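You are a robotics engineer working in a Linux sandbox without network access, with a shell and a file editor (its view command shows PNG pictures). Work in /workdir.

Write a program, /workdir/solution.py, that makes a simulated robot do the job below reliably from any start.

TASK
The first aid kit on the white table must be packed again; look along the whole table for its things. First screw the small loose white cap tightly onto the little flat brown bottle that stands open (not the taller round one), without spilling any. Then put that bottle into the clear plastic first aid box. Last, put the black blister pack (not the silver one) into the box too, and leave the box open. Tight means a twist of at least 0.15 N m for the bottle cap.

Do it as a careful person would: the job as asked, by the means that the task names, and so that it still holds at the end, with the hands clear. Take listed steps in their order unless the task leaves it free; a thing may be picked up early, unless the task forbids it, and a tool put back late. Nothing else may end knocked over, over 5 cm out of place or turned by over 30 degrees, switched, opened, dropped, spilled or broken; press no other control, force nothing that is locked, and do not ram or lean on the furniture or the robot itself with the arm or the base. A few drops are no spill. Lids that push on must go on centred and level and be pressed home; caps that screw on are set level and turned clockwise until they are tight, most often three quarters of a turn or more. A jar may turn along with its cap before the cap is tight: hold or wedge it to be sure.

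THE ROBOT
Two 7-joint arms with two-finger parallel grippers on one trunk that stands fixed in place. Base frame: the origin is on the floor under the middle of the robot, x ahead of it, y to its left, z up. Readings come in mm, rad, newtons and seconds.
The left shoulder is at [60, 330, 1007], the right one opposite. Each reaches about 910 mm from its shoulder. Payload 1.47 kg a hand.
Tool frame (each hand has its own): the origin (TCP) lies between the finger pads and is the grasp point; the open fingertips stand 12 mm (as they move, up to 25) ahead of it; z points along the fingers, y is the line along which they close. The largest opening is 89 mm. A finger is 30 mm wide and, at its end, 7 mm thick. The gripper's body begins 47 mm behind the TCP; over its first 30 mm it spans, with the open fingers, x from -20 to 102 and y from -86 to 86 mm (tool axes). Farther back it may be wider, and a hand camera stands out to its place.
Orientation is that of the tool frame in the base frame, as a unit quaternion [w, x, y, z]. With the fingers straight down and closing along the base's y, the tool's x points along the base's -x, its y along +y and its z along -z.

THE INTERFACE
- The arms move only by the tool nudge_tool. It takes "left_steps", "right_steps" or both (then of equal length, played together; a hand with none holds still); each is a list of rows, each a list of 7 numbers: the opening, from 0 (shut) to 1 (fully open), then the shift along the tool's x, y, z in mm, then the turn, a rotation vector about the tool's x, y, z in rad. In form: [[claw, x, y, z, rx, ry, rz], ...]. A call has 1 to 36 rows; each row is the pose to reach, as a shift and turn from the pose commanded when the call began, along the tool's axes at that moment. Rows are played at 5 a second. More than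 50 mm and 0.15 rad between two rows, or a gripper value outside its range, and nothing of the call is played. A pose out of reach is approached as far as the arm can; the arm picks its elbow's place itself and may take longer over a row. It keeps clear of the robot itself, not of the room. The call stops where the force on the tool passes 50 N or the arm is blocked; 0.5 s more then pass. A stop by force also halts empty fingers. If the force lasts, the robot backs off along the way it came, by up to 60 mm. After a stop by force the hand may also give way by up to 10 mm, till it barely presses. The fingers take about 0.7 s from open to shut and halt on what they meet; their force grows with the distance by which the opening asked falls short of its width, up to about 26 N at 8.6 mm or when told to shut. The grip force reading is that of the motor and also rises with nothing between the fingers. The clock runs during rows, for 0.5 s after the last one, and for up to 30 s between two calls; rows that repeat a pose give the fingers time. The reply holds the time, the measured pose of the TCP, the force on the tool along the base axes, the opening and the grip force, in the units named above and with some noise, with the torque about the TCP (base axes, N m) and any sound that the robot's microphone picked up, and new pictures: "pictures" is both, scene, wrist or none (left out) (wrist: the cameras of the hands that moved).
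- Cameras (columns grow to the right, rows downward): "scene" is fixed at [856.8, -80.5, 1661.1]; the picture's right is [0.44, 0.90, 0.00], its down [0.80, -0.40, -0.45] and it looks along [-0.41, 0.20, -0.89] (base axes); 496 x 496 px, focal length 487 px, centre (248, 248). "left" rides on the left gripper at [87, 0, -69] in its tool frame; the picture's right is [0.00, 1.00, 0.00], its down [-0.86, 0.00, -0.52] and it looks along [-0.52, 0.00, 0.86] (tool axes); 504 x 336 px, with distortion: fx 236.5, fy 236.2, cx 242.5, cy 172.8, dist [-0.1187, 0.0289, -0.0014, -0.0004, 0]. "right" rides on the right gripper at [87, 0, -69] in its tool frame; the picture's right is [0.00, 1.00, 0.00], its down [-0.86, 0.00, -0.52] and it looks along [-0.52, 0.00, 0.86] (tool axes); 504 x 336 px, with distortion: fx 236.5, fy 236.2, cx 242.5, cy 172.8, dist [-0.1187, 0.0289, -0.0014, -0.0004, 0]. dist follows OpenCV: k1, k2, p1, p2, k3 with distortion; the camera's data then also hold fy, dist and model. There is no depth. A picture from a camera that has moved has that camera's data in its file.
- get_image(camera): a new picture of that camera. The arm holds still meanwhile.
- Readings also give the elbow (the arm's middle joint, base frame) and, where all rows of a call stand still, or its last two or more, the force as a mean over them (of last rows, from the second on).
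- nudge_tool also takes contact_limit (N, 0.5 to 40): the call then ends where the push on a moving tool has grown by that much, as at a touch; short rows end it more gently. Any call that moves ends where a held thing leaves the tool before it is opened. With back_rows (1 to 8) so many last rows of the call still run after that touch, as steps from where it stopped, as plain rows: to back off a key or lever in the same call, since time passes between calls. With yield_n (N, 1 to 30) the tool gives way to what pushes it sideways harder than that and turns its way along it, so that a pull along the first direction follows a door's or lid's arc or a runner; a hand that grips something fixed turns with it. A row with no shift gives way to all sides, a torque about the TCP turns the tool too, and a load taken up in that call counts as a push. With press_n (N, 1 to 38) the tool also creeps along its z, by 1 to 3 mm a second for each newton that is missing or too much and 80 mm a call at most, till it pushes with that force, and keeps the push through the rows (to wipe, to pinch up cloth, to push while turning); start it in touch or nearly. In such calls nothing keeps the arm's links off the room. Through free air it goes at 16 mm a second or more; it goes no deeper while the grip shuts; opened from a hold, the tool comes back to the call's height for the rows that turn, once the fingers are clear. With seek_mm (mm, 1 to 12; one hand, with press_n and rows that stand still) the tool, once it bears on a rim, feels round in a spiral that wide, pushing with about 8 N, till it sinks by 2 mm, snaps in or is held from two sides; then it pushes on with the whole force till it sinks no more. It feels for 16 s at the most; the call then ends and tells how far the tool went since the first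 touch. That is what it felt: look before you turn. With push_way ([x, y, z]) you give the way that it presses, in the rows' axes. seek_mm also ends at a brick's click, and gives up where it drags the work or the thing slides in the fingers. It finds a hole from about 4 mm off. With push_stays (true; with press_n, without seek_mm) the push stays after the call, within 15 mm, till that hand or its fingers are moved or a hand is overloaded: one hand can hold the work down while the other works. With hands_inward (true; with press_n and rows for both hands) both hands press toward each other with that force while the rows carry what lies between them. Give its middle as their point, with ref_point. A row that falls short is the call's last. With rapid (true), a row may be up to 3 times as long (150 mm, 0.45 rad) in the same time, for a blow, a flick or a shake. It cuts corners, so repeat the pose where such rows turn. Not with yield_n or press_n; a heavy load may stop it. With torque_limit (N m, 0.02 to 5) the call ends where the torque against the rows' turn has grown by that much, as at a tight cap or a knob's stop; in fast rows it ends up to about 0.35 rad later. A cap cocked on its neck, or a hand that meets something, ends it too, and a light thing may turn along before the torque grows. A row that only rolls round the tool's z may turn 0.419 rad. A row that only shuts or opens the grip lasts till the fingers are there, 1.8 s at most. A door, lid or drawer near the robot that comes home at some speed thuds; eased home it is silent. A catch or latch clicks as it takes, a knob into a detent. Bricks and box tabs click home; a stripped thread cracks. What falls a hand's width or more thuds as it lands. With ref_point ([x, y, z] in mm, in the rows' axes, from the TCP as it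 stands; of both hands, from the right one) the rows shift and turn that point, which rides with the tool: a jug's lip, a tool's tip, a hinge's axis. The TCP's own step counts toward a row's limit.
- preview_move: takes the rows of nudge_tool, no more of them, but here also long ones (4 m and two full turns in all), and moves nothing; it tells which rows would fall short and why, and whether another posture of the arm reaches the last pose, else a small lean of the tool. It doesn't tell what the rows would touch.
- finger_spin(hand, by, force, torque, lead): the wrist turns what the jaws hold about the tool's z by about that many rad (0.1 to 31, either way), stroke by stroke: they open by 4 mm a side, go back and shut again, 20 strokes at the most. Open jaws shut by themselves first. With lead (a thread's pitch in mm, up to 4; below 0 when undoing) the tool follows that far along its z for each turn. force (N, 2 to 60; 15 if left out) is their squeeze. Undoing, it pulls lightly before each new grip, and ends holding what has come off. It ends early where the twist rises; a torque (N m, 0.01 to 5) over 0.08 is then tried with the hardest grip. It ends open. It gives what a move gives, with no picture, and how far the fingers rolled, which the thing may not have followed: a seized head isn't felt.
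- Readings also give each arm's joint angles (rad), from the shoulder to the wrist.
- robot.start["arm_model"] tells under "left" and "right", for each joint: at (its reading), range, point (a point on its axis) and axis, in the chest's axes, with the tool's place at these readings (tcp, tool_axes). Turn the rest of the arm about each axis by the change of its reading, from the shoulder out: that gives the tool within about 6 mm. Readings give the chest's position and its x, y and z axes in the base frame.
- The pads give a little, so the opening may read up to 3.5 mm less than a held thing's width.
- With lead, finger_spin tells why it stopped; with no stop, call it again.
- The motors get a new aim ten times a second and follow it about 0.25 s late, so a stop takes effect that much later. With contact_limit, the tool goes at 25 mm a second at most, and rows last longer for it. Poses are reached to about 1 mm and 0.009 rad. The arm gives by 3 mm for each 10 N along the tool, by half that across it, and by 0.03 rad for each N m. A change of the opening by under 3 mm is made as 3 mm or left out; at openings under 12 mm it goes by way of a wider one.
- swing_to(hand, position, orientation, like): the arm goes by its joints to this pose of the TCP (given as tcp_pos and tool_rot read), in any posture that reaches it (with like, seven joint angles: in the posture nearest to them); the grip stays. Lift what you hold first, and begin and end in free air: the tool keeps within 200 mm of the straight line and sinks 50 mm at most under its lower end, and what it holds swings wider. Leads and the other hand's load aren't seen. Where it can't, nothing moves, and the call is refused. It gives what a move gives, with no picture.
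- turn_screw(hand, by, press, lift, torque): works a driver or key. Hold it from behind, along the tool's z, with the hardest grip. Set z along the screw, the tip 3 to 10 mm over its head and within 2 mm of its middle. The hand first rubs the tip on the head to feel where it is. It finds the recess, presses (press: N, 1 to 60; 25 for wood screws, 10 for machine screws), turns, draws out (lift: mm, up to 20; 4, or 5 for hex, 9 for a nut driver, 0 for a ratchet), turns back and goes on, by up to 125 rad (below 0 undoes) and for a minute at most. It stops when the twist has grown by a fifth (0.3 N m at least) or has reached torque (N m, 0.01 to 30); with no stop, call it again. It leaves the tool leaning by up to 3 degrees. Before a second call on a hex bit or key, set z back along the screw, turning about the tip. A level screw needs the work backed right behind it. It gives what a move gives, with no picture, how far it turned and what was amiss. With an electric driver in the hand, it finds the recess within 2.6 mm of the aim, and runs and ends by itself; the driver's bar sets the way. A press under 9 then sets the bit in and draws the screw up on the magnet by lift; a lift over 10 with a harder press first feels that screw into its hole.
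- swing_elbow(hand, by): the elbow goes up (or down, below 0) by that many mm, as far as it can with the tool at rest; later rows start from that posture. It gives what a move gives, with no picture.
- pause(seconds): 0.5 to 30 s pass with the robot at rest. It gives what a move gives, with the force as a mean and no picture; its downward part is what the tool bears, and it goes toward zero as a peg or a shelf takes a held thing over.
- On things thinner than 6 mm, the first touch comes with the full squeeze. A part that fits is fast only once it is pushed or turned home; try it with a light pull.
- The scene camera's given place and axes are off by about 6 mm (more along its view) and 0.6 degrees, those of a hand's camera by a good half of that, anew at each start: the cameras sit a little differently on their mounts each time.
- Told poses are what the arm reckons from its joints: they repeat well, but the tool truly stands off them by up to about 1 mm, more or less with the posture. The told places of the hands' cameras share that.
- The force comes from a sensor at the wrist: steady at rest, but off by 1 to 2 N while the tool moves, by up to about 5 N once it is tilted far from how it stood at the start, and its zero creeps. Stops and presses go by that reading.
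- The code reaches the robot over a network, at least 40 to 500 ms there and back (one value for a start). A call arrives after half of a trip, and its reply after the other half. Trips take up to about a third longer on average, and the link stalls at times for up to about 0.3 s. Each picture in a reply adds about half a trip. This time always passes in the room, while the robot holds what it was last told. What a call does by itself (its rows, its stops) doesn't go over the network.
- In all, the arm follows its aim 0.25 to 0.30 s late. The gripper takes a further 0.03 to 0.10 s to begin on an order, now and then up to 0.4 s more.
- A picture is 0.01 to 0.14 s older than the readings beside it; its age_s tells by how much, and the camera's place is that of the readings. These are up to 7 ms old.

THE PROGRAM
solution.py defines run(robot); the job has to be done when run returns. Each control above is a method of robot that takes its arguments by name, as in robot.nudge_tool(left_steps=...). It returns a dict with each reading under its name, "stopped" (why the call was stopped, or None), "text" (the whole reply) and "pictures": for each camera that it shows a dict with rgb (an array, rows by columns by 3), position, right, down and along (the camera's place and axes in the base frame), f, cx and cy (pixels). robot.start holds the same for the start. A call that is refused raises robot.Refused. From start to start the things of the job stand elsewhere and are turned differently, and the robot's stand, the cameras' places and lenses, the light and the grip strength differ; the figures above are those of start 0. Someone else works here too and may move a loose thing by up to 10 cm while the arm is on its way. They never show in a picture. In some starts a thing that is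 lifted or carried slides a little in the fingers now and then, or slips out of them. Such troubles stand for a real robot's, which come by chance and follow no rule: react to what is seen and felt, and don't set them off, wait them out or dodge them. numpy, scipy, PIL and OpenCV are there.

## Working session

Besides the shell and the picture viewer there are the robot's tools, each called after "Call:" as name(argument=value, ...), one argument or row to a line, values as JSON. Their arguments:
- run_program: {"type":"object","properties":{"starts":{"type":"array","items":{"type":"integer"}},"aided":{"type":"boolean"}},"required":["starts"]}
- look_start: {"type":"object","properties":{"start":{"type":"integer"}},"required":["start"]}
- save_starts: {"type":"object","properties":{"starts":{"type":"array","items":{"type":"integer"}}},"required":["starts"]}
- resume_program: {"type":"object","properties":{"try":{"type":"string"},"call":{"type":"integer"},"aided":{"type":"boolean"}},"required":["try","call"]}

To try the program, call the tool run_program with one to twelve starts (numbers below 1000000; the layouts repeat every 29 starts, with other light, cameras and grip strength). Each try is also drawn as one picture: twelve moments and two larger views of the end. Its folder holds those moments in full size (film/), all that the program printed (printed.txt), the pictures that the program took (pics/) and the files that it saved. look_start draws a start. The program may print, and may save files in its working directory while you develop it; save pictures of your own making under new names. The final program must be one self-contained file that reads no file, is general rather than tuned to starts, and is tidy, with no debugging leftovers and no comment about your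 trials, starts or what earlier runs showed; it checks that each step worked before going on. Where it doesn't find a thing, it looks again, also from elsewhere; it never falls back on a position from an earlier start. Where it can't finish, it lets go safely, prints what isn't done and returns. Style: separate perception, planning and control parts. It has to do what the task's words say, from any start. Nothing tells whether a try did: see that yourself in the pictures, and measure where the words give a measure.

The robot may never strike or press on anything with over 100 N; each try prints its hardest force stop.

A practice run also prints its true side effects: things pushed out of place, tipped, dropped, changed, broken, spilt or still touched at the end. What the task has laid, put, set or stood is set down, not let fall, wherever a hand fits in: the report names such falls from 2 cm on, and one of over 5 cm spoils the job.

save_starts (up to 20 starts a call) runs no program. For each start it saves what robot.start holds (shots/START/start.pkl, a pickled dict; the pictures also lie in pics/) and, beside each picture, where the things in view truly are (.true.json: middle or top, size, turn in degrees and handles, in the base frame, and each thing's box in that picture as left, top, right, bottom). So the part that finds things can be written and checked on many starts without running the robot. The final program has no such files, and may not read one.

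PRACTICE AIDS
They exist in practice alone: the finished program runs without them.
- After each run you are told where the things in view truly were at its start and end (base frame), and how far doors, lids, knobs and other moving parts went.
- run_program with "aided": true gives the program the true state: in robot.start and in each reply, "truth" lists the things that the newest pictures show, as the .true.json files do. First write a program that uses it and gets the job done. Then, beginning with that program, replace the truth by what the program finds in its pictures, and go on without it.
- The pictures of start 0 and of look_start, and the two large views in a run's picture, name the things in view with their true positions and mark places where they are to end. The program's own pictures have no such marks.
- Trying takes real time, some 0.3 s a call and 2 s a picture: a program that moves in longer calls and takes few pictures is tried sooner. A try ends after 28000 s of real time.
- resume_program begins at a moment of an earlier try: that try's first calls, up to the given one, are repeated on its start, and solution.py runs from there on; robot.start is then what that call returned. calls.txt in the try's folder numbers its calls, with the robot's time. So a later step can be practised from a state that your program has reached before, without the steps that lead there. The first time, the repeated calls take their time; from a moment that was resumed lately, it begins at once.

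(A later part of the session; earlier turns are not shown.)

```bash
cd /workdir/dev; ls -la . src p; cat build.sh; wc -l src/*; cat src/a_head*
```

```text
.:
total 248
drwxr-xr-x 7 agent agent  4096 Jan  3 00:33 .
drwxr-xr-x 9 agent agent  4096 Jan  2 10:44 ..
drwxr-xr-x 2 agent agent  4096 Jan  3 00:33 __pycache__
-rwxr-xr-x 1 agent agent   392 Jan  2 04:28 build.sh
-rw-r--r-- 1 agent agent  1662 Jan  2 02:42 cam.py
-rw-r--r-- 1 agent agent   833 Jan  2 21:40 ds.py
-rw-r--r-- 1 agent agent  1067 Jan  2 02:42 e1.py
-rw-r--r-- 1 agent agent  1322 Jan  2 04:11 e10.py
-rw-r--r-- 1 agent agent   628 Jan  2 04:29 e11.py
-rw-r--r-- 1 agent agent   768 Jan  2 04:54 e12.py
-rw-r--r-- 1 agent agent  1356 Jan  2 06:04 e13.py
-rw-r--r-- 1 agent agent   928 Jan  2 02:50 e2.py
-rw-r--r-- 1 agent agent  1089 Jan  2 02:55 e3.py
-rw-r--r-- 1 agent agent  1511 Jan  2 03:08 e4.py
-rw-r--r-- 1 agent agent   784 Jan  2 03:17 e5.py
-rw-r--r-- 1 agent agent  1133 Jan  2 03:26 e6.py
-rw-r--r-- 1 agent agent   371 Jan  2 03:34 e7.py
-rw-r--r-- 1 agent agent  1132 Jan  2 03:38 e8.py
-rw-r--r-- 1 agent agent  1380 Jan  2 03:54 e9.py
-rw-r--r-- 1 agent agent  1048 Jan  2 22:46 errs.py
-rw-r--r-- 1 agent agent 90967 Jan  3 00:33 final_v1.py
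-rw-r--r-- 1 agent agent  1332 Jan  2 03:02 kin.py
-rwxr-xr-x 1 agent agent   289 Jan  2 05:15 lg.sh
-rw-r--r-- 1 agent agent  4921 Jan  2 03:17 lib.py
-rwxr-xr-x 1 agent agent    78 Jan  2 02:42 mk.sh
drwxr-xr-x 2 agent agent  4096 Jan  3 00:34 p
-rwxr-xr-x 1 agent agent    92 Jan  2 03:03 p.sh
-rwxr-xr-x 1 agent agent   262 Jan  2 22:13 pc.sh
-rw-r--r-- 1 agent agent  2342 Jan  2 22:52 plancheck.py
-rw-r--r-- 1 agent agent  2322 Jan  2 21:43 sfm.py
-rw-r--r-- 1 agent agent   772 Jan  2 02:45 sheet.py
-rw-r--r-- 1 agent agent   641 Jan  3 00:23 slides.py
drwxr-xr-x 2 agent agent  4096 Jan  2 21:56 src
drwxr-xr-x 2 agent agent  4096 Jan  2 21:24 src_v1
drwxr-xr-x 2 agent agent  4096 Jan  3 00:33 src_v2
-rw-r--r-- 1 agent agent  1099 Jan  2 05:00 t.py
-rwxr-xr-x 1 agent agent   249 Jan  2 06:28 x.sh
-rw-r--r-- 1 agent agent  1309 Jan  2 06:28 x1.py
-rw-r--r-- 1 agent agent  2707 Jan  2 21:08 x2.py

p:
total 96
drwxr-xr-x 2 agent agent 4096 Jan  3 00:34 .
drwxr-xr-x 7 agent agent 4096 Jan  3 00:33 ..
-rw-r--r-- 1 agent agent 3774 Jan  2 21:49 fing.py
-rw-r--r-- 1 agent agent 2002 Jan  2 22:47 h.py
-rw-r--r-- 1 agent agent 1581 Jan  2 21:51 t1.py
-rw-r--r-- 1 agent agent  723 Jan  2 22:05 t10.py
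-rw-r--r-- 1 agent agent  903 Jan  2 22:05 t11.py
-rw-r--r-- 1 agent agent 2678 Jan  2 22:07 t12.py
-rw-r--r-- 1 agent agent 1044 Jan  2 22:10 t13.py
-rw-r--r-- 1 agent agent  768 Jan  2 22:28 t14.py
-rw-r--r-- 1 agent agent  630 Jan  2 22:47 t15.py
-rw-r--r-- 1 agent agent 1630 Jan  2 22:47 t16.py
-rw-r--r-- 1 agent agent 1438 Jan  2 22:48 t17.py
-rw-r--r-- 1 agent agent 1358 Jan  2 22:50 t18.py
-rw-r--r-- 1 agent agent 1097 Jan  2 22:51 t19.py
-rw-r--r-- 1 agent agent  743 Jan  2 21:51 t2.py
-rw-r--r-- 1 agent agent  774 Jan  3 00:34 t20.py
-rw-r--r-- 1 agent agent  700 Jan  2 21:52 t3.py
-rw-r--r-- 1 agent agent  956 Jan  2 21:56 t4.py
-rw-r--r-- 1 agent agent 1026 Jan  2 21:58 t5.py
-rw-r--r-- 1 agent agent  650 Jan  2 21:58 t6.py
-rw-r--r-- 1 agent agent 1365 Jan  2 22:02 t7.py
-rw-r--r-- 1 agent agent 1026 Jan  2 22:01 t8.py
-rw-r--r-- 1 agent agent 1683 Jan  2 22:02 t9.py

src:
total 116
drwxr-xr-x 2 agent agent  4096 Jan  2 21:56 .
drwxr-xr-x 7 agent agent  4096 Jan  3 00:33 ..
-rw-r--r-- 1 agent agent  5777 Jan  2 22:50 a_head.py
-rw-r--r-- 1 agent agent 28717 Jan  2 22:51 b_perception.py
-rw-r--r-- 1 agent agent 31153 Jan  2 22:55 c_planning.py
-rw-r--r-- 1 agent agent  7684 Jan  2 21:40 d_control.py
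-rw-r--r-- 1 agent agent 17636 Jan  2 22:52 e_task.py
-rw-r--r-- 1 agent agent  1823 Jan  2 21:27 y_truth.py
-rw-r--r-- 1 agent agent  3500 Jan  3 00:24 z_dev.py
#!/bin/bash
# build.sh truth|dev|final
cd /workdir/dev/src
case $1 in
truth) cat a_head.py y_truth.py c_planning.py d_control.py e_task.py z_dev.py;;
dev) cat a_head.py b_perception.py c_planning.py d_control.py e_task.py z_dev.py;;
final) cat a_head.py b_perception.py c_planning.py d_control.py e_task.py;;
esac > ${2:-/workdir/solution.py}
python3 -m py_compile ${2:-/workdir/solution.py}
  154 src/a_head.py
  521 src/b_perception.py
  573 src/c_planning.py
  175 src/d_control.py
  376 src/e_task.py
   29 src/y_truth.py
   66 src/z_dev.py
 1894 total
"""Pack the first aid kit: cap the flat brown bottle, then put it and the black blister pack into the box.

Parts: geometry, perception (pictures to places), planning (places to poses), control (poses to robot calls)
and the job, which strings them together and checks every step. Units: mm, rad, N; base frame.
"""
from dataclasses import dataclass, field, replace
from functools import partial
from itertools import groupby, islice, product, takewhile
from typing import NamedTuple

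import cv2
import numpy as np
from scipy import ndimage, optimize
from scipy.spatial import cKDTree
from scipy.spatial.transform import Rotation

rad = np.radians

# The workplace.
TABLE_Z = 730.0
CLEAR_Z = TABLE_Z + 125          # fingertips at this height pass over the box and the bottle
SWING_Z = TABLE_Z + 250          # joint-space swings begin and end at this height
FREE_Y = 505.0                   # a wall stands beside the table's left end; the room is free up to here

# The things of the job.
BOTTLE_HALF = (26.0, 14.0)
BOTTLE_SHOULDER = 68.0
BOTTLE_HEIGHT = 87.0
NECK_RADIUS = 8.5
CAP_RADIUS = 11.5
CAP_HEIGHT = 14.0
CAP_SEAT_DEPTH = 8.0             # how far the cap sinks over the neck before its thread bears
THREAD_PITCH = 3.0
PACK_HALF = (32.0, 29.5)
PACK_HEIGHT = 4.0
LID_HALF = (85.0, 124.0)         # the box stands in its upturned black lid
LID_HEIGHT = 11.0
FLOOR_HALF = (69.0, 109.0)
FLOOR_HEIGHT = 5.5
MOUTH_HALF = (75.0, 114.0)
RIM_HALF = (81.0, 120.0)
RIM_HEIGHT = 77.0

FULL_OPENING = 88.8
FINGER_HALF = 15.0
UP = np.array([0.0, 0.0, 1.0])


# ======================================================================================================
# Geometry
# ======================================================================================================

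def wrap(angle, period=2 * np.pi):
    return (angle + period / 2) % period - period / 2


def heading(yaw):
    return np.array([np.cos(yaw), np.sin(yaw)])


def turned(points, yaw):
    """Plane points turned about the origin."""
    c, s = np.cos(yaw), np.sin(yaw)
    return np.asarray(points, float) @ np.array([[c, s], [-s, c]])


def at_height(points, z):
    """Plane points as space points."""
    points = np.asarray(points, float)
    return np.concatenate([points, np.full(points.shape[:-1] + (1,), float(z))], axis=-1)


def distance(a, b):
    return float(np.linalg.norm(np.subtract(a, b)))


def ring(radius, count=24):
    return radius * heading(np.arange(count) * 2 * np.pi / count).T


def outline(half, step=8.0):
    """Points round a rectangle with these half sides."""
    corners = np.array([(1, 1), (-1, 1), (-1, -1), (1, -1), (1, 1)]) * half
    return np.vstack([np.linspace(a, b, int(distance(a, b) / step) + 1, endpoint=False)
                      for a, b in zip(corners, corners[1:])])


class Place(NamedTuple):
    """Where a thing stands: its middle, the heading of its first axis and the height of its foot."""
    xy: np.ndarray
    yaw: float = 0.0
    z: float = TABLE_Z

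    def points(self, local, height=0.0):
        return at_height(self.xy + turned(local, self.yaw), self.z + height)

    def local(self, xy):
        return turned(np.asarray(xy)[..., :2] - self.xy, -self.yaw)


class Pose(NamedTuple):
    """A tool pose. yaw is the heading of the camera's side; tilt leans the fingers from straight down that way."""
    position: np.ndarray
    yaw: float
    tilt: float = 0.0

    @property
    def axes(self):
        c, s, cy, sy = np.cos(self.tilt), np.sin(self.tilt), np.cos(self.yaw), np.sin(self.yaw)
        return np.array([[cy * c, sy, cy * s], [sy * c, -cy, sy * s], [s, 0.0, -c]])

    def point(self, local):
        return self.position + np.asarray(local, float) @ self.axes.T

    def shifted(self, shift):
        return self._replace(position=self.position + shift)

    def raised(self, height):
        return self.shifted(height * UP)

    def with_point_at(self, local, point):
        """The same attitude, moved so that a point of the tool lies at a given place."""
        return self.shifted(point - self.point(local))

    def towards(self, other, step, turn):
        """Evenly spaced poses on the straight way to another pose, the last being that pose."""
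        angle = np.hypot(other.yaw - self.yaw, other.tilt - self.tilt)
        count = int(max(1, np.ceil(distance(self.position, other.position) / step), np.ceil(angle / turn)))
        return [Pose(*(a + (b - a) * k / count for a, b in zip(self, other))) for k in range(1, count + 1)]


def fingertip(opening):
    """How far the fingertips stand ahead of the TCP: they swing forward on their links as they close."""
    return np.sqrt(55.0 ** 2 - (opening / 2 - 8.9) ** 2) - 30.0


def hand_blocks(opening):
    """The gripper as blocks in the tool frame, mirrored in y: lower corners and upper corners."""
    gap, tip = opening / 2, fingertip(opening)
    knuckle_back, knuckle_out = 61.5 + 0.23 * opening, 55.5 - 0.13 * opening
    links = [[-11, gap, tip - knuckle_back - 12, 11, gap + 16 + (knuckle_out - 16) * (part + 0.15),
              tip - 40 - (knuckle_back - 40) * part] for part in np.arange(6) / 6]
    blocks = np.array(links + [
        [-16, gap, tip - 12, 16, gap + 9, tip],                     # fingertip
        [-16, gap, -45, 16, gap + 16, tip - 7],                     # finger
        [-29, 0, -100, 29, 54, -45],                                # body
        [-40, 0, -160, 40, 54, -100],
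        [-48, 0, -280, 48, 52, -160],                               # wrist
        [-58, 0, -121, 0, 19, -81],                                 # block on the back
        [30, 0, -130, 90, 12, -90],                                 # camera and its bracket
        [76, 0, -100, 114, 20, -66]], float)
    return blocks[:, :3], blocks[:, 3:]
```

```bash
cd /workdir/dev; cat src/b_perception*
```

```text
# ======================================================================================================
# Perception
# ======================================================================================================

def sample(image, pixels):
    """An image's values at any array of pixel positions."""
    rows = np.float32(pixels).reshape(len(pixels), -1, 2)
    values = cv2.remap(image, rows, None, cv2.INTER_LINEAR, borderMode=cv2.BORDER_REPLICATE)
    return values.reshape(pixels.shape[:-1] + image.shape[2:])


class Camera(NamedTuple):
    origin: np.ndarray
    axes: np.ndarray        # columns: the picture's right, its down, and the line of sight
    lens: np.ndarray        # fx, fy, cx, cy
    distortion: np.ndarray

    @classmethod
    def of(cls, picture):
        axes = Rotation.from_matrix(np.array([picture["right"], picture["down"], picture["along"]]).T).as_matrix()
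        lens = np.array([picture["f"], picture.get("fy", picture["f"]), picture["cx"], picture["cy"]])
        return cls(np.array(picture["position"], float), axes, lens, np.array(picture.get("dist", np.zeros(5)), float))

    def corrected(self, error):
        """The camera shifted along and turned about its own axes."""
        return self._replace(origin=self.origin + self.axes @ error[:3], axes=self.axes @ cv2.Rodrigues(error[3:])[0])

    def seen_from(self, position, axes):
        return self._replace(origin=(self.origin - position) @ axes, axes=axes.T @ self.axes)

    def project(self, points):
        local = (np.asarray(points, float) - self.origin) @ self.axes
        x, y = np.moveaxis(np.clip(local[..., :2] / np.maximum(local[..., 2:], 1.0), -3, 3), -1, 0)
        k1, k2, p1, p2, k3 = self.distortion
        r2 = np.minimum(x * x + y * y, 2.5)
        gain = 1 + r2 * (k1 + r2 * (k2 + r2 * k3)) + 2 * (p1 * y + p2 * x)
        return np.stack([x * gain + p2 * r2, y * gain + p1 * r2], axis=-1) * self.lens[:2] + self.lens[2:]

    def at_level(self, pixels, z):
        """Where the rays through some pixels meet a level plane."""
        flat = ((np.reshape(pixels, (-1, 1, 2)) - self.lens[2:]) / self.lens[:2])
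        rays = at_height(cv2.undistortPoints(flat, np.eye(3), self.distortion)[:, 0], 1.0) @ self.axes.T
        return (self.origin + rays * (z - self.origin[2]) / np.minimum(rays[:, 2:], -0.02))[:, :2]


def normals_of(tangents):
    """The unit normals that point out of an outline with these tangents."""
    return tangents[:, ::-1] * (1, -1) / np.maximum(np.linalg.norm(tangents, axis=1, keepdims=True), 1e-9)


def steepest_fall(image, pixels, normals, reach, or_rise=False):
    """For each point of an outline: how far out along its normal an image falls most steeply, and by how much."""
    steps = np.arange(-reach - 1, reach + 1.01, 0.25)
    profile = np.mean([sample(image, (pixels + aside * normals_of(normals))[:, None] + steps[:, None] * normals[:, None])
                       for aside in (-2, 0, 2)], axis=0)
    falls = profile[:, :-8] - profile[:, 8:]
    falls = np.abs(falls) if or_rise else falls
    best = falls.argmax(axis=1)[:, None]
    strongest = np.take_along_axis(falls, best, 1)
    weights = np.clip(falls - 0.6 * strongest, 1e-9, None) * (np.abs(np.arange(falls.shape[1]) - best) <= 6)
    return weights @ steps[4:-4] / weights.sum(axis=1), strongest[:, 0]


# ---- the hand cameras' mounts ----

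# The edges that outline a finger in its hand's camera, from the inner side of its tip (tool axes).
FINGER_EDGES = [((15, 9.2, -27), (15, 9.1, -18)), ((15, 8.3, -12), (15, 8.2, -3)), ((15, 5.8, -0.75), (15, 2.4, -0.75)),
                ((10, 0, -1.6), (-11, 0, -1.6)), ((-13.5, 0, -4), (-13.5, 0, -26))]
MOUNT_SPREAD = np.array([3.0, 3.0, 5.0, 0.0015, 0.0015, 0.004])


def mount_error(camera, darkness, opening):
    """How a hand's camera (given in the tool frame) is off its told place, from where it sees its own fingers."""
    finger = np.vstack([np.linspace(a, b, 8) for a, b in FINGER_EDGES]) + (0, opening / 2, fingertip(opening))
    ways = np.repeat([np.subtract(b, a) / distance(a, b) for a, b in FINGER_EDGES], 8, axis=0)
    points, ways = np.vstack([finger, finger * (1, -1, 1)]), np.vstack([-ways, ways * (1, -1, 1)])
    error = np.zeros(6)
    for reach in (28, 20, 12, 6, 3, 2):
        pixels = camera.corrected(error).project(points)
        normals = normals_of(camera.corrected(error).project(points + ways) - pixels)
        targets = pixels + normals * steepest_fall(darkness, pixels, normals, reach)[0][:, None]

        def misfit(guess):
            return np.r_[np.sum((camera.corrected(guess).project(points) - targets) * normals, axis=1) / 0.4,
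                         guess / MOUNT_SPREAD]

        error = optimize.least_squares(misfit, error, loss="soft_l1", x_scale=MOUNT_SPREAD).x
    return error, float(np.percentile(np.abs(misfit(error)[:-6]), 80)) * 0.4


# ---- pictures ----

class View:
    """A hand camera's picture, freed of its colour cast and scaled so that the white table is about 1."""

    def __init__(self, rgb, camera, own_hand):
        rgb = rgb.astype(np.float32) + 0.5
        grey = rgb.mean(axis=2)
        light = grey > np.percentile(grey, 45)
        self.camera, self.clear = camera, ~own_hand
        self.colour = rgb / np.median(rgb[light] / grey[light, None], axis=0) / np.percentile(grey, 70)
        self.shade = np.log(cv2.GaussianBlur(self.colour.mean(axis=2), (0, 0), 0.6) + 0.06)
        red, green, blue = np.moveaxis(cv2.GaussianBlur(self.colour, (0, 0), 0.9), 2, 0)
        redness = (red - green) / ((red + green + blue) / 3 + 0.05)
        self.brown = np.clip((redness - 0.12) / 0.2, 0, 1) * np.clip((0.37 - green) / 0.1, 0, 1) * self.clear

    def shows(self, pixels):
        """Which pixel positions lie in the picture and clear of the hand."""
        columns, rows = np.moveaxis(np.round(pixels).astype(int), -1, 0)
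        height, width = self.clear.shape
        within = (columns > 0) & (columns < width - 1) & (rows > 0) & (rows < height - 1)
        return within & self.clear[rows * within, columns * within]

    def outside(self, clouds, margin):
        """The pixels that show neither the hand nor any of some things, given as point clouds."""
        return np.all([self.clear] + [~silhouette(self.camera, cloud, self.clear.shape, margin) for cloud in clouds], axis=0)

    def laid_flat(self, image, points):
        """An image's values at a grid of space points; nan where the view does not show them."""
        pixels = self.camera.project(points)
        values = sample(image, pixels)
        values[~self.shows(pixels)] = np.nan
        return values


def silhouette(camera, points, size, margin=0):
    """The pixels that the hull of some space points takes up, and a margin round them."""
    mask = np.zeros(size, np.uint8)
    cv2.fillConvexPoly(mask, cv2.convexHull(np.round(camera.project(points)).astype(np.int32)), 1)
    return cv2.dilate(mask, np.ones((2 * margin + 1,) * 2)) > 0


def hand_mask(camera, opening, size):
    """The pixels that the fingers and the gripper's body take up; the camera is given in the tool frame."""
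    blocks = np.maximum(hand_blocks(opening), (-np.inf, 0, -60)).transpose(1, 2, 0)[:9]
    return np.any([silhouette(camera, np.array(list(product(*block))) * (1, side, 1), size)
                   for block in blocks for side in (-1, 1)], axis=0)


def grid(low, high, step):
    return np.stack(np.meshgrid(*(np.arange(a, b + step / 2, step) for a, b in zip(low, high)), indexing="ij"), axis=-1)


def peaks(scores, least, most=20):
    """(score, index) for the highest peaks of a map."""
    smooth = ndimage.gaussian_filter(scores, 0.7)
    tops = zip(*np.nonzero((smooth == ndimage.maximum_filter(smooth, 9)) & (scores > least)))
    return sorted(((float(scores[top]), top) for top in tops), reverse=True)[:most]


# ---- things that are known by their outline ----

class Outline(NamedTuple):
    """The edge of a thing's level top, which is lighter (contrast over 0) or darker than what lies round it."""
    points: np.ndarray
    normals: np.ndarray
    levels: tuple           # the heights at which its edge shows on the camera's side and on the far side
    contrast: float
    margin: float           # the search compares spots this far inside and outside of the edge
    yaws: tuple = (0.0,)
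    either_way: bool = False    # shadows may turn the contrast round

    @classmethod
    def disc(cls, radius, *rest):
        return cls(ring(radius), ring(1.0), *rest)

    @classmethod
    def rectangle(cls, half, corner, *rest):
        normals = np.repeat(np.round(ring(1.0, 4)), 8, axis=0)
        points = normals * half + normals[:, ::-1] * np.subtract(half, corner) * np.tile(np.linspace(-1, 1, 8), 4)[:, None]
        return cls(points, normals, *rest)

    def search(self, views, low, high, z):
        """(score, place) for the places in an area that look most like the thing, the best first."""
        step = self.margin / 2
        border = int((np.linalg.norm(self.points, axis=1).max() + self.margin) / step) + 2
        spots = grid(low - border * step, high + border * step, step)
        shades = [view.laid_flat(view.shade, at_height(spots, z + np.mean(self.levels))) for view in views]
        spots = spots[border:-border, border:-border]
        rows, columns = spots.shape[:2]
        scores = []
        for yaw in self.yaws:
            total, count = np.zeros((2, rows, columns), np.float32)
            inner, outer = (np.round(turned(self.points + side * self.margin * self.normals, yaw) / step).astype(int) + border
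                            for side in (-1, 1))
            for shade, ((a, b), (c, d)) in product(shades, zip(inner, outer)):
                steps = (shade[a:a + rows, b:b + columns] - shade[c:c + rows, d:d + columns]) / self.contrast
                total += np.fmin(np.fmax(steps, -1), 1) * (steps == steps)
                count += steps == steps
            scores.append(total / np.maximum(count, 0.7 * len(self.points) * min(len(views), 2)))
        turns = np.argmax(scores, axis=0)
        return [(score, Place(spots[peak], self.yaws[turns[peak]], z)) for score, peak in peaks(np.max(scores, axis=0), 0.3)]

    def _edges(self, view, place, reach):
        """The outline's points that a view shows: their heights, and the pixels, normals and strengths of their edges."""
        facing = np.sum((place.local(view.camera.origin) - self.points) * self.normals, axis=1) > 0
        heights = np.where(facing, *self.levels)
        pixels, beside = (view.camera.project(place.points(points) + heights[:, None] * UP)
                          for points in (self.points, self.points + turned(self.normals, -np.pi / 2)))
        normals = normals_of(beside - pixels)
        reach = 1.5 + reach * np.median(np.linalg.norm(beside - pixels, axis=1))
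        shifts, falls = steepest_fall(view.shade / self.contrast, pixels, normals, reach, self.either_way)
        shown = view.shows(pixels + 2 * normals) & view.shows(pixels - 2 * normals)
        return heights, pixels + shifts[:, None] * normals, normals, np.clip(2 * falls, 0, 1) * shown, shown

    def fit(self, views, place):
        """The share of the outline that the views bear out at the nearby place that suits them best, and that place."""
        for reach in (self.margin, self.margin / 3, 0):
            edges = [(view, *self._edges(view, place, reach)) for view in views]

            def moved(change):
                return place._replace(xy=place.xy + change[:2], yaw=place.yaw + change[2] / 50 * (len(self.yaws) > 1))

            def misses(change):
                points = moved(change).points(self.points)
                return np.concatenate([np.sum((view.camera.project(points + heights[:, None] * UP) - pixels) * normals, axis=1)
                                       for view, heights, pixels, normals, _, _ in edges])

            weights, shown = (np.concatenate([edge[k] for edge in edges]) for k in (4, 5))
            change = optimize.least_squares(lambda change: np.r_[weights * misses(change), change / 30], np.zeros(3),
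                                            loss="cauchy" if reach == 0 else "soft_l1", f_scale=0.6).x
            support = np.sum(weights * (np.abs(misses(change)) < 1.2)) / max(shown.sum(), 0.7 * len(self.points))
            place = moved(change)
        return support, place


LID = Outline.rectangle((84.3, 123.7), 32, (5.0, LID_HEIGHT), -0.4, 10.0, rad(np.arange(-90, 90, 6)))
PACK = Outline.rectangle((31.0, 28.5), 6, (1.0, -3.5), -0.7, 5.0, rad(np.arange(0, 180, 9)))
CAP = Outline.disc(CAP_RADIUS, (CAP_HEIGHT - 1,) * 2, 0.12, 3.0, (0.0,), True)
MOUTH = Outline.disc(6.2, (BOTTLE_HEIGHT,) * 2, -0.25, 1.6)


# ---- the bottle, which is known by its brown glass ----

class Glass:
    """The bottle's surface as a mesh, to compare with the brown in a view."""
    # Cross sections from the foot to the middle of the mouth: cells up to it, height, half sides and squareness.
    SECTIONS = np.array([(0, 1, 24.2, 12.5, 5), (12, 60, 25.5, 13.3, 5), (15, 63.5, 24.5, 12.5, 5), (20, 70, 20.5, 8.5, 3.8),
                         (25, 73.5, 7.7, 7.7, 2), (29, 87, 7.7, 7.7, 2), (30, 87, 6.2, 6.2, 2), (32, 87, 0.5, 0.5, 2)])
    LABEL = (21.5, 60.0)    # half width and top

    def __init__(self):
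        cells, *columns = self.SECTIONS.T
        height, length, width, squareness = (np.interp(np.arange(cells[-1] + 1), cells, values)[:, None] for values in columns)
        x, y = heading(np.linspace(0, 2 * np.pi, 49))
        scale = (np.abs(x) ** squareness + np.abs(y) ** squareness) ** (-1 / squareness)
        self.mesh = np.stack(np.broadcast_arrays(length * x * scale, width * y * scale, height), axis=-1)
        self.middles, first, second = self._cells(self.mesh)
        self.normals = np.cross(first, second)
        self.normals /= np.linalg.norm(self.normals, axis=-1, keepdims=True)
        self.bare = (np.abs(self.middles[..., 0]) > self.LABEL[0]) | (self.middles[..., 2] > self.LABEL[1])
        self.neck, self.mouth = self.middles[..., 2] > 73.5, np.linalg.norm(self.middles[..., :2], axis=-1) < 6

    @staticmethod
    def _cells(mesh):
        """The middle and the two diagonals of each cell of a mesh."""
        a, b, c, d = mesh[:-1, :-1], mesh[:-1, 1:], mesh[1:, 1:], mesh[1:, :-1]
        return (a + b + c + d) / 4, c - a, d - b

    def _compare(self, view, place, capped):
        """In pixels: the brown that a bottle at a place explains, and the brown that it should show and does not."""
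        if not view.shows(view.camera.project(place.points(ring(30, 4), 60))).any():
            return 0.0, 0.0
        pixels, first, second = self._cells(view.camera.project(place.points(self.mesh[..., :2]) + self.mesh[..., 2:] * UP))
        areas = np.maximum(first[..., 1] * second[..., 0] - first[..., 0] * second[..., 1], 0) / 2 * view.shows(pixels)
        rays = np.r_[place.local(view.camera.origin), view.camera.origin[2] - place.z] - self.middles
        radius, top = (CAP_RADIUS, BOTTLE_HEIGHT + 2) if capped else (8.2, BOTTLE_HEIGHT)
        rises = np.maximum(np.linspace(75, top, 4)[:, None, None] - self.middles[..., 2], 0) / np.maximum(rays[..., 2], 1)
        apart = np.linalg.norm(self.middles[..., :2] + rises[..., None] * rays[..., :2], axis=-1).min(axis=0)
        areas = areas * np.where(self.neck, not capped, self.bare * np.clip((apart - radius) / 2 + 0.5, 0, 1))
        # Glass that is seen at a glance mirrors its surroundings, and need not look brown.
        facing = np.sum(rays * self.normals, axis=-1) / np.linalg.norm(rays, axis=-1)
        sure = np.clip((facing - np.where(self.middles[..., 2] < 62, 0.4, 0.1)) / 0.25, 0.05, 1) * ~self.mouth
        brown = sample(view.brown, pixels)
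        return np.sum(areas * brown ** 2), np.sum(areas * sure * (1 - brown) ** 2)

    def _gain(self, views, place, capped):
        return sum(np.subtract(*self._compare(view, place, capped)) for view in views)

    def likeness(self, views, place, capped):
        """From 0 to 1: how well the bottle's glass and the brown near it cover each other."""
        shared, whole = 0.0, 30.0
        for view in views:
            explained, missing = self._compare(view, place, capped)
            halo = np.vstack([place.points(ring(38), height) for height in (0, BOTTLE_HEIGHT + 12)])
            shared += explained
            whole += missing + max(explained, np.sum(view.brown[silhouette(view.camera, halo, view.clear.shape)] ** 2))
        return shared / whole

    def search(self, views, z):
        """Spots where a bottle may stand: under the patches of brown, or of brown on both sides of a cap."""
        for view, reach in product(views, (3, 21)):
            joined = cv2.dilate(cv2.erode(np.uint8(view.brown > 0.5), np.ones((2, 2))), np.ones((reach, reach)))
            _, _, stats, middles = cv2.connectedComponentsWithStats(joined)
            for middle in middles[1:][stats[1:, cv2.CC_STAT_AREA] > (reach + 7) ** 2]:
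                yield from (view.camera.at_level(middle, z + height)[0] for height in (68, 45))

    def guess(self, views, xy, z, capped):
        """The best of a few places round a spot."""
        return max((Place(xy + shift, yaw, z) for shift in [np.zeros(2), *ring(9, 5)] for yaw in rad(np.arange(0, 180, 36))),
                   key=lambda place: self._gain(views, place, capped))

    def fit(self, views, place, capped):
        """The nearby place that explains most of the brown."""
        guess = np.r_[place.xy, 30 * place.yaw]
        for span in (8.0, 3.0):
            guess = optimize.minimize(lambda guess: -self._gain(views, Place(guess[:2], guess[2] / 30, place.z), capped),
                                      guess, method="Nelder-Mead", options={"initial_simplex": guess + span * np.eye(4, 3),
                                                                            "xatol": span / 16, "fatol": np.inf}).x
        return Place(guess[:2], guess[2] / 30, place.z)


GLASS = Glass()


def greys(view, points):
    """The brightness at those of some space points that a view shows."""
    pixels = view.camera.project(points)
    return sample(view.colour, pixels).mean(axis=-1)[view.shows(pixels)]


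def tint(colour):
    return np.ptp(colour, axis=-1) / (colour.mean(axis=-1) + 0.15)


def patch(radius):
    return np.vstack([ring(radius * part, 12) for part in (0.33, 0.66, 1.0)])


def slopes(shade):
    """An image's gradient, with strong edges counting little more than faint ones."""
    gradient = np.dstack(np.gradient(cv2.GaussianBlur(shade, (0, 0), 0.8)))
    return np.nan_to_num(gradient / (np.linalg.norm(gradient, axis=2, keepdims=True) + 0.05)).astype(np.float32)


def drawn_cap(foot, step):
    """How a white cap on bare table looks, laid flat at the height of its top: the top lit, the side in shade."""
    spots = grid((-17 * step,) * 2, (17 * step,) * 2, step)
    top, *lower = (np.linalg.norm(spots - part * foot, axis=2) - CAP_RADIUS for part in np.linspace(0, 1, 5))
    around = -0.15 * np.exp(-np.maximum(lower[-1], 0) / 6)
    side = np.clip(0.5 - np.min(lower, axis=0) / step, 0, 1)
    return (around * (1 - side) - 0.4 * side) * np.clip(0.5 + top / step, 0, 1)


def search_cap(views, low, high, step=1.5, tile=40):
    """(score, place) for the spots of an area that look most like the cap in the two views that show it best."""
    spots = grid(low - 17 * step, high + 17 * step, step)
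    maps = np.zeros((len(views), spots.shape[0] - 34, spots.shape[1] - 34), np.float32)
    for view, likeness in zip(views, maps):
        shade = view.laid_flat(view.shade, at_height(spots, TABLE_Z + CAP_HEIGHT))
        seen, shown = slopes(shade), ndimage.minimum_filter(shade == shade, 17)[17:-17, 17:-17]
        for row, column in product(*(range(0, size, tile) for size in likeness.shape)):
            part = np.s_[row:row + tile, column:column + tile]
            if shown[part].any():
                towards = view.camera.origin - at_height(spots[17:, 17:][part].mean(axis=(0, 1)), TABLE_Z)
                expected = slopes(drawn_cap(towards[:2] * CAP_HEIGHT / towards[2], step))
                window = seen[row:row + tile + 34, column:column + tile + 34]
                likeness[part] = cv2.matchTemplate(window, expected, cv2.TM_CCORR_NORMED) * shown[part]
    if len(views) > 1:
        maps = np.sort(ndimage.maximum_filter(maps, (1, 3, 3)), axis=0)[-2:]
    return [(score, Place(spots[17:, 17:][peak])) for score, peak in peaks(maps.mean(axis=0), 0.3)]


# ---- the things of the job ----

class Area(NamedTuple):
    """Where a thing is looked for: a rectangle, either on the box's floor or outside the box."""
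    low: np.ndarray
    high: np.ndarray
    box: Place = None
    inside: bool = False

    @classmethod
    def round(cls, xy, radius, box=None, inside=False):
        return cls(xy - radius, xy + radius, box, inside)

    @property
    def z(self):
        return TABLE_Z + FLOOR_HEIGHT * self.inside

    def holds(self, xy):
        in_box = self.box is not None and np.all(np.abs(self.box.local(xy)) < MOUTH_HALF)
        return np.all(self.low <= xy) and np.all(xy <= self.high) and in_box == self.inside


def best_of(rated, least):
    score, place = max(rated, key=lambda pair: pair[0], default=(0, None))
    return place if score > least else None


def find_box(views, area, near=None):
    place = best_of(LID.search(views, area.low, area.high, TABLE_Z), 0.66)
    shifts = [np.zeros(2), *ring(7, 6)]
    return place and best_of([LID.fit(views, place._replace(xy=place.xy + shift)) for shift in shifts], 0.4)


def is_black(view, pack):
    """Whether each quarter of the pack's place that a view shows is black, and darker than what lies round it."""
    quarters = [greys(view, pack.points(patch(10) + middle, 2)) for middle in product((-15, 15), repeat=2)]
    quarters, around = [np.median(grey) for grey in quarters if len(grey) > 12], greys(view, pack.points(ring(48, 48)))
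    return len(quarters) > 1 and len(around) > 12 and max(quarters) < min(0.22, 0.62 * np.percentile(around, 60))


def find_pack(views, area, near=None):
    """The pack is the one black square of its size; the silver pack is light."""
    guesses = [place for _, place in PACK.search(views, area.low, area.high, area.z) if area.holds(place.xy)]
    fits = [PACK.fit(views, guess._replace(yaw=guess.yaw + turn))
            for guess in guesses[:4] + [near] * (near is not None) for turn in (0, np.pi / 2)]
    return best_of([(support, place) for support, place in fits
                    if area.holds(place.xy) and any(is_black(view, place) for view in views)], 0.45)


def find_cap(views, area, near=None):
    if near and distance(views[0].camera.origin, near.points((0, 0))) < 185:
        # From close by the cap lies in the hand's shadow, and only its rim shows that it is still there.
        support, seen = CAP.fit(views, near)
        return near if support > 0.55 and distance(seen.xy, near.xy) < 3 else None
    place = best_of([(score, place) for score, place in search_cap(views, area.low, area.high) if area.holds(place.xy)], 0.6)
    return place and CAP.fit(views, place)[1]


def find_bottle(views, area, near=None, capped=False):
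    spots = []
    for spot in GLASS.search(views, area.z):
        if area.holds(spot) and all(distance(spot, other) > 14 for other in spots):
            spots.append(spot)
    guesses = sorted((GLASS.guess(views, xy, area.z, capped) for xy in spots),
                     key=lambda place: -GLASS.likeness(views, place, capped))[:3]
    guesses += [guess._replace(yaw=guess.yaw + turn) for guess in guesses[:1] for turn in rad([-30, 30])]
    places = [GLASS.fit(views, guess, capped) for guess in guesses + [near] * (near is not None)]
    return best_of([(GLASS.likeness(views, place, capped), place) for place in places if area.holds(place.xy)], 0.55)


FINDERS = {"box": find_box, "pack": find_pack, "cap": find_cap, "bottle": find_bottle,
           "capped bottle": partial(find_bottle, capped=True)}


def find_neck(view, bottle):
    """The middle of the open bottle's mouth, which shows as a black disc in the brown."""
    guess = best_of(MOUTH.search([view], bottle.xy - 10, bottle.xy + 10, bottle.z), 0.4)
    place = guess and best_of([MOUTH.fit([view], guess)], 0.5)
    return place and place.xy


def wears_cap(views, bottle):
    """Whether the bottle's top is white rather than black."""
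    top = np.concatenate([greys(view, bottle.points(patch(5), BOTTLE_HEIGHT + 1)) for view in views])
    return len(top) > 0 and np.median(top) > 0.3


# ---- what else is there ----

def taken_spots(spots, verdicts):
    """The spots of a grid that some view shows as taken (1) and none as free (0), without specks; nan is for unseen."""
    taken = np.fmin.reduce(verdicts + [np.full(spots.shape[:2], np.nan)]) > 0.5
    taken = ndimage.binary_opening(ndimage.binary_closing(taken, iterations=2), np.ones((3, 3)))
    thinned = (np.indices(taken.shape) % 3 == 0).all(axis=0) | ~ndimage.binary_erosion(taken)
    return spots[taken & thinned][:, :2]


def box_contents(views, box, known):
    """The spots of the box's floor that are taken by other things than the known ones, given as point clouds."""
    spots, verdicts = box.points(grid(np.negative(FLOOR_HALF), FLOOR_HALF, 2.0), FLOOR_HEIGHT + 14), []
    for view in views:
        inner = box.points(outline(np.subtract(FLOOR_HALF, 5)), FLOOR_HEIGHT)
        floor = silhouette(view.camera, inner, view.clear.shape) & view.outside(known, 4)
        if floor.sum() > 1000:
            shade = view.shade - np.median(view.shade[floor])
            red, green, blue = np.moveaxis(np.log(cv2.GaussianBlur(view.colour, (0, 0), 2.0) + 0.03), 2, 0)
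            warmth = red - (green + blue) / 2
            other = (shade > 0.55) | (shade < -0.45) | ((np.abs(warmth - np.median(warmth[floor])) > 0.07) & (shade < 0.2))
            verdicts.append(view.laid_flat(np.float32(np.where(floor, other, np.nan)), spots))
    return taken_spots(spots, verdicts)


def table_clutter(views, area, edge, known):
    """The spots of the table where coloured or black things lie, other than the known ones, given as point clouds."""
    spots, verdicts = at_height(grid(area.low, area.high, 4.0), TABLE_Z + 12), []
    for view in views:
        colour = cv2.GaussianBlur(view.colour, (0, 0), 1.2)
        other = (tint(colour) > 0.2) | (colour.mean(axis=2) < 0.22)
        verdicts.append(view.laid_flat(np.float32(np.where(view.outside(known, 4), other, np.nan)), spots))
    spots = taken_spots(spots, verdicts)
    return spots[edge.local(spots)[:, 0] > 12]


def table_edge(views, things, step=2.0):
    """The table's front edge, facing inward: the straight line before some spots of the table that two views agree on."""
    low, high = np.min(things, axis=0), np.max(things, axis=0)
    spots, rated = grid((-330, -300), (-4, 300), step), []
    for yaw in rad(np.arange(-8, 8.1, 0.5)):
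        frame, lines = Place(np.array([low[0], (low[1] + high[1]) / 2]), yaw), []
        for view in views:
            shade = view.laid_flat(view.shade, frame.points(spots))
            strength = np.clip(np.abs(ndimage.convolve1d(np.gradient(shade, axis=0), np.ones(7) / 7, axis=1)) / 0.025, 0, 1)
            line = np.nansum(strength, axis=1) / np.maximum(np.sum(strength == strength, axis=1), 200 / step)
            lines.append(ndimage.maximum_filter1d(line - ndimage.median_filter(line, 15), 3))
        agreed = ndimage.uniform_filter1d(np.sort(lines, axis=0)[-2], 3)
        rated.append((agreed.max(), Place(frame.points((spots[agreed.argmax(), 0, 0], 0))[:2], yaw)))
    return best_of(rated, 0.3)


class Eyes:
    """Takes pictures with the hands' cameras, and learns from the first ones how each camera sits on its mount."""

    def __init__(self, link):
        self.link = link
        self.errors = {"left": np.zeros(6), "right": np.zeros(6)}
        self.open_handed = {"left": [], "right": []}

    def view(self, hand):
        picture = self.link.call("get_image", camera=hand.side)["pictures"][hand.side]
        camera, rgb, earlier = Camera.of(picture), picture["rgb"], self.open_handed[hand.side]
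        mounted = camera.seen_from(hand.pose.position, hand.axes)
        if hand.width > FULL_OPENING - 0.5 and len(earlier) < 3:
            earlier.append(rgb.mean(axis=2, dtype=np.float32))
            error, misfit = mount_error(mounted, -np.max(earlier, axis=0), hand.width)
            if misfit < 1.2:
                self.errors[hand.side] = error
        error = self.errors[hand.side]
        return View(rgb, camera.corrected(error), hand_mask(mounted.corrected(error), hand.width, rgb.shape[:2]))
```

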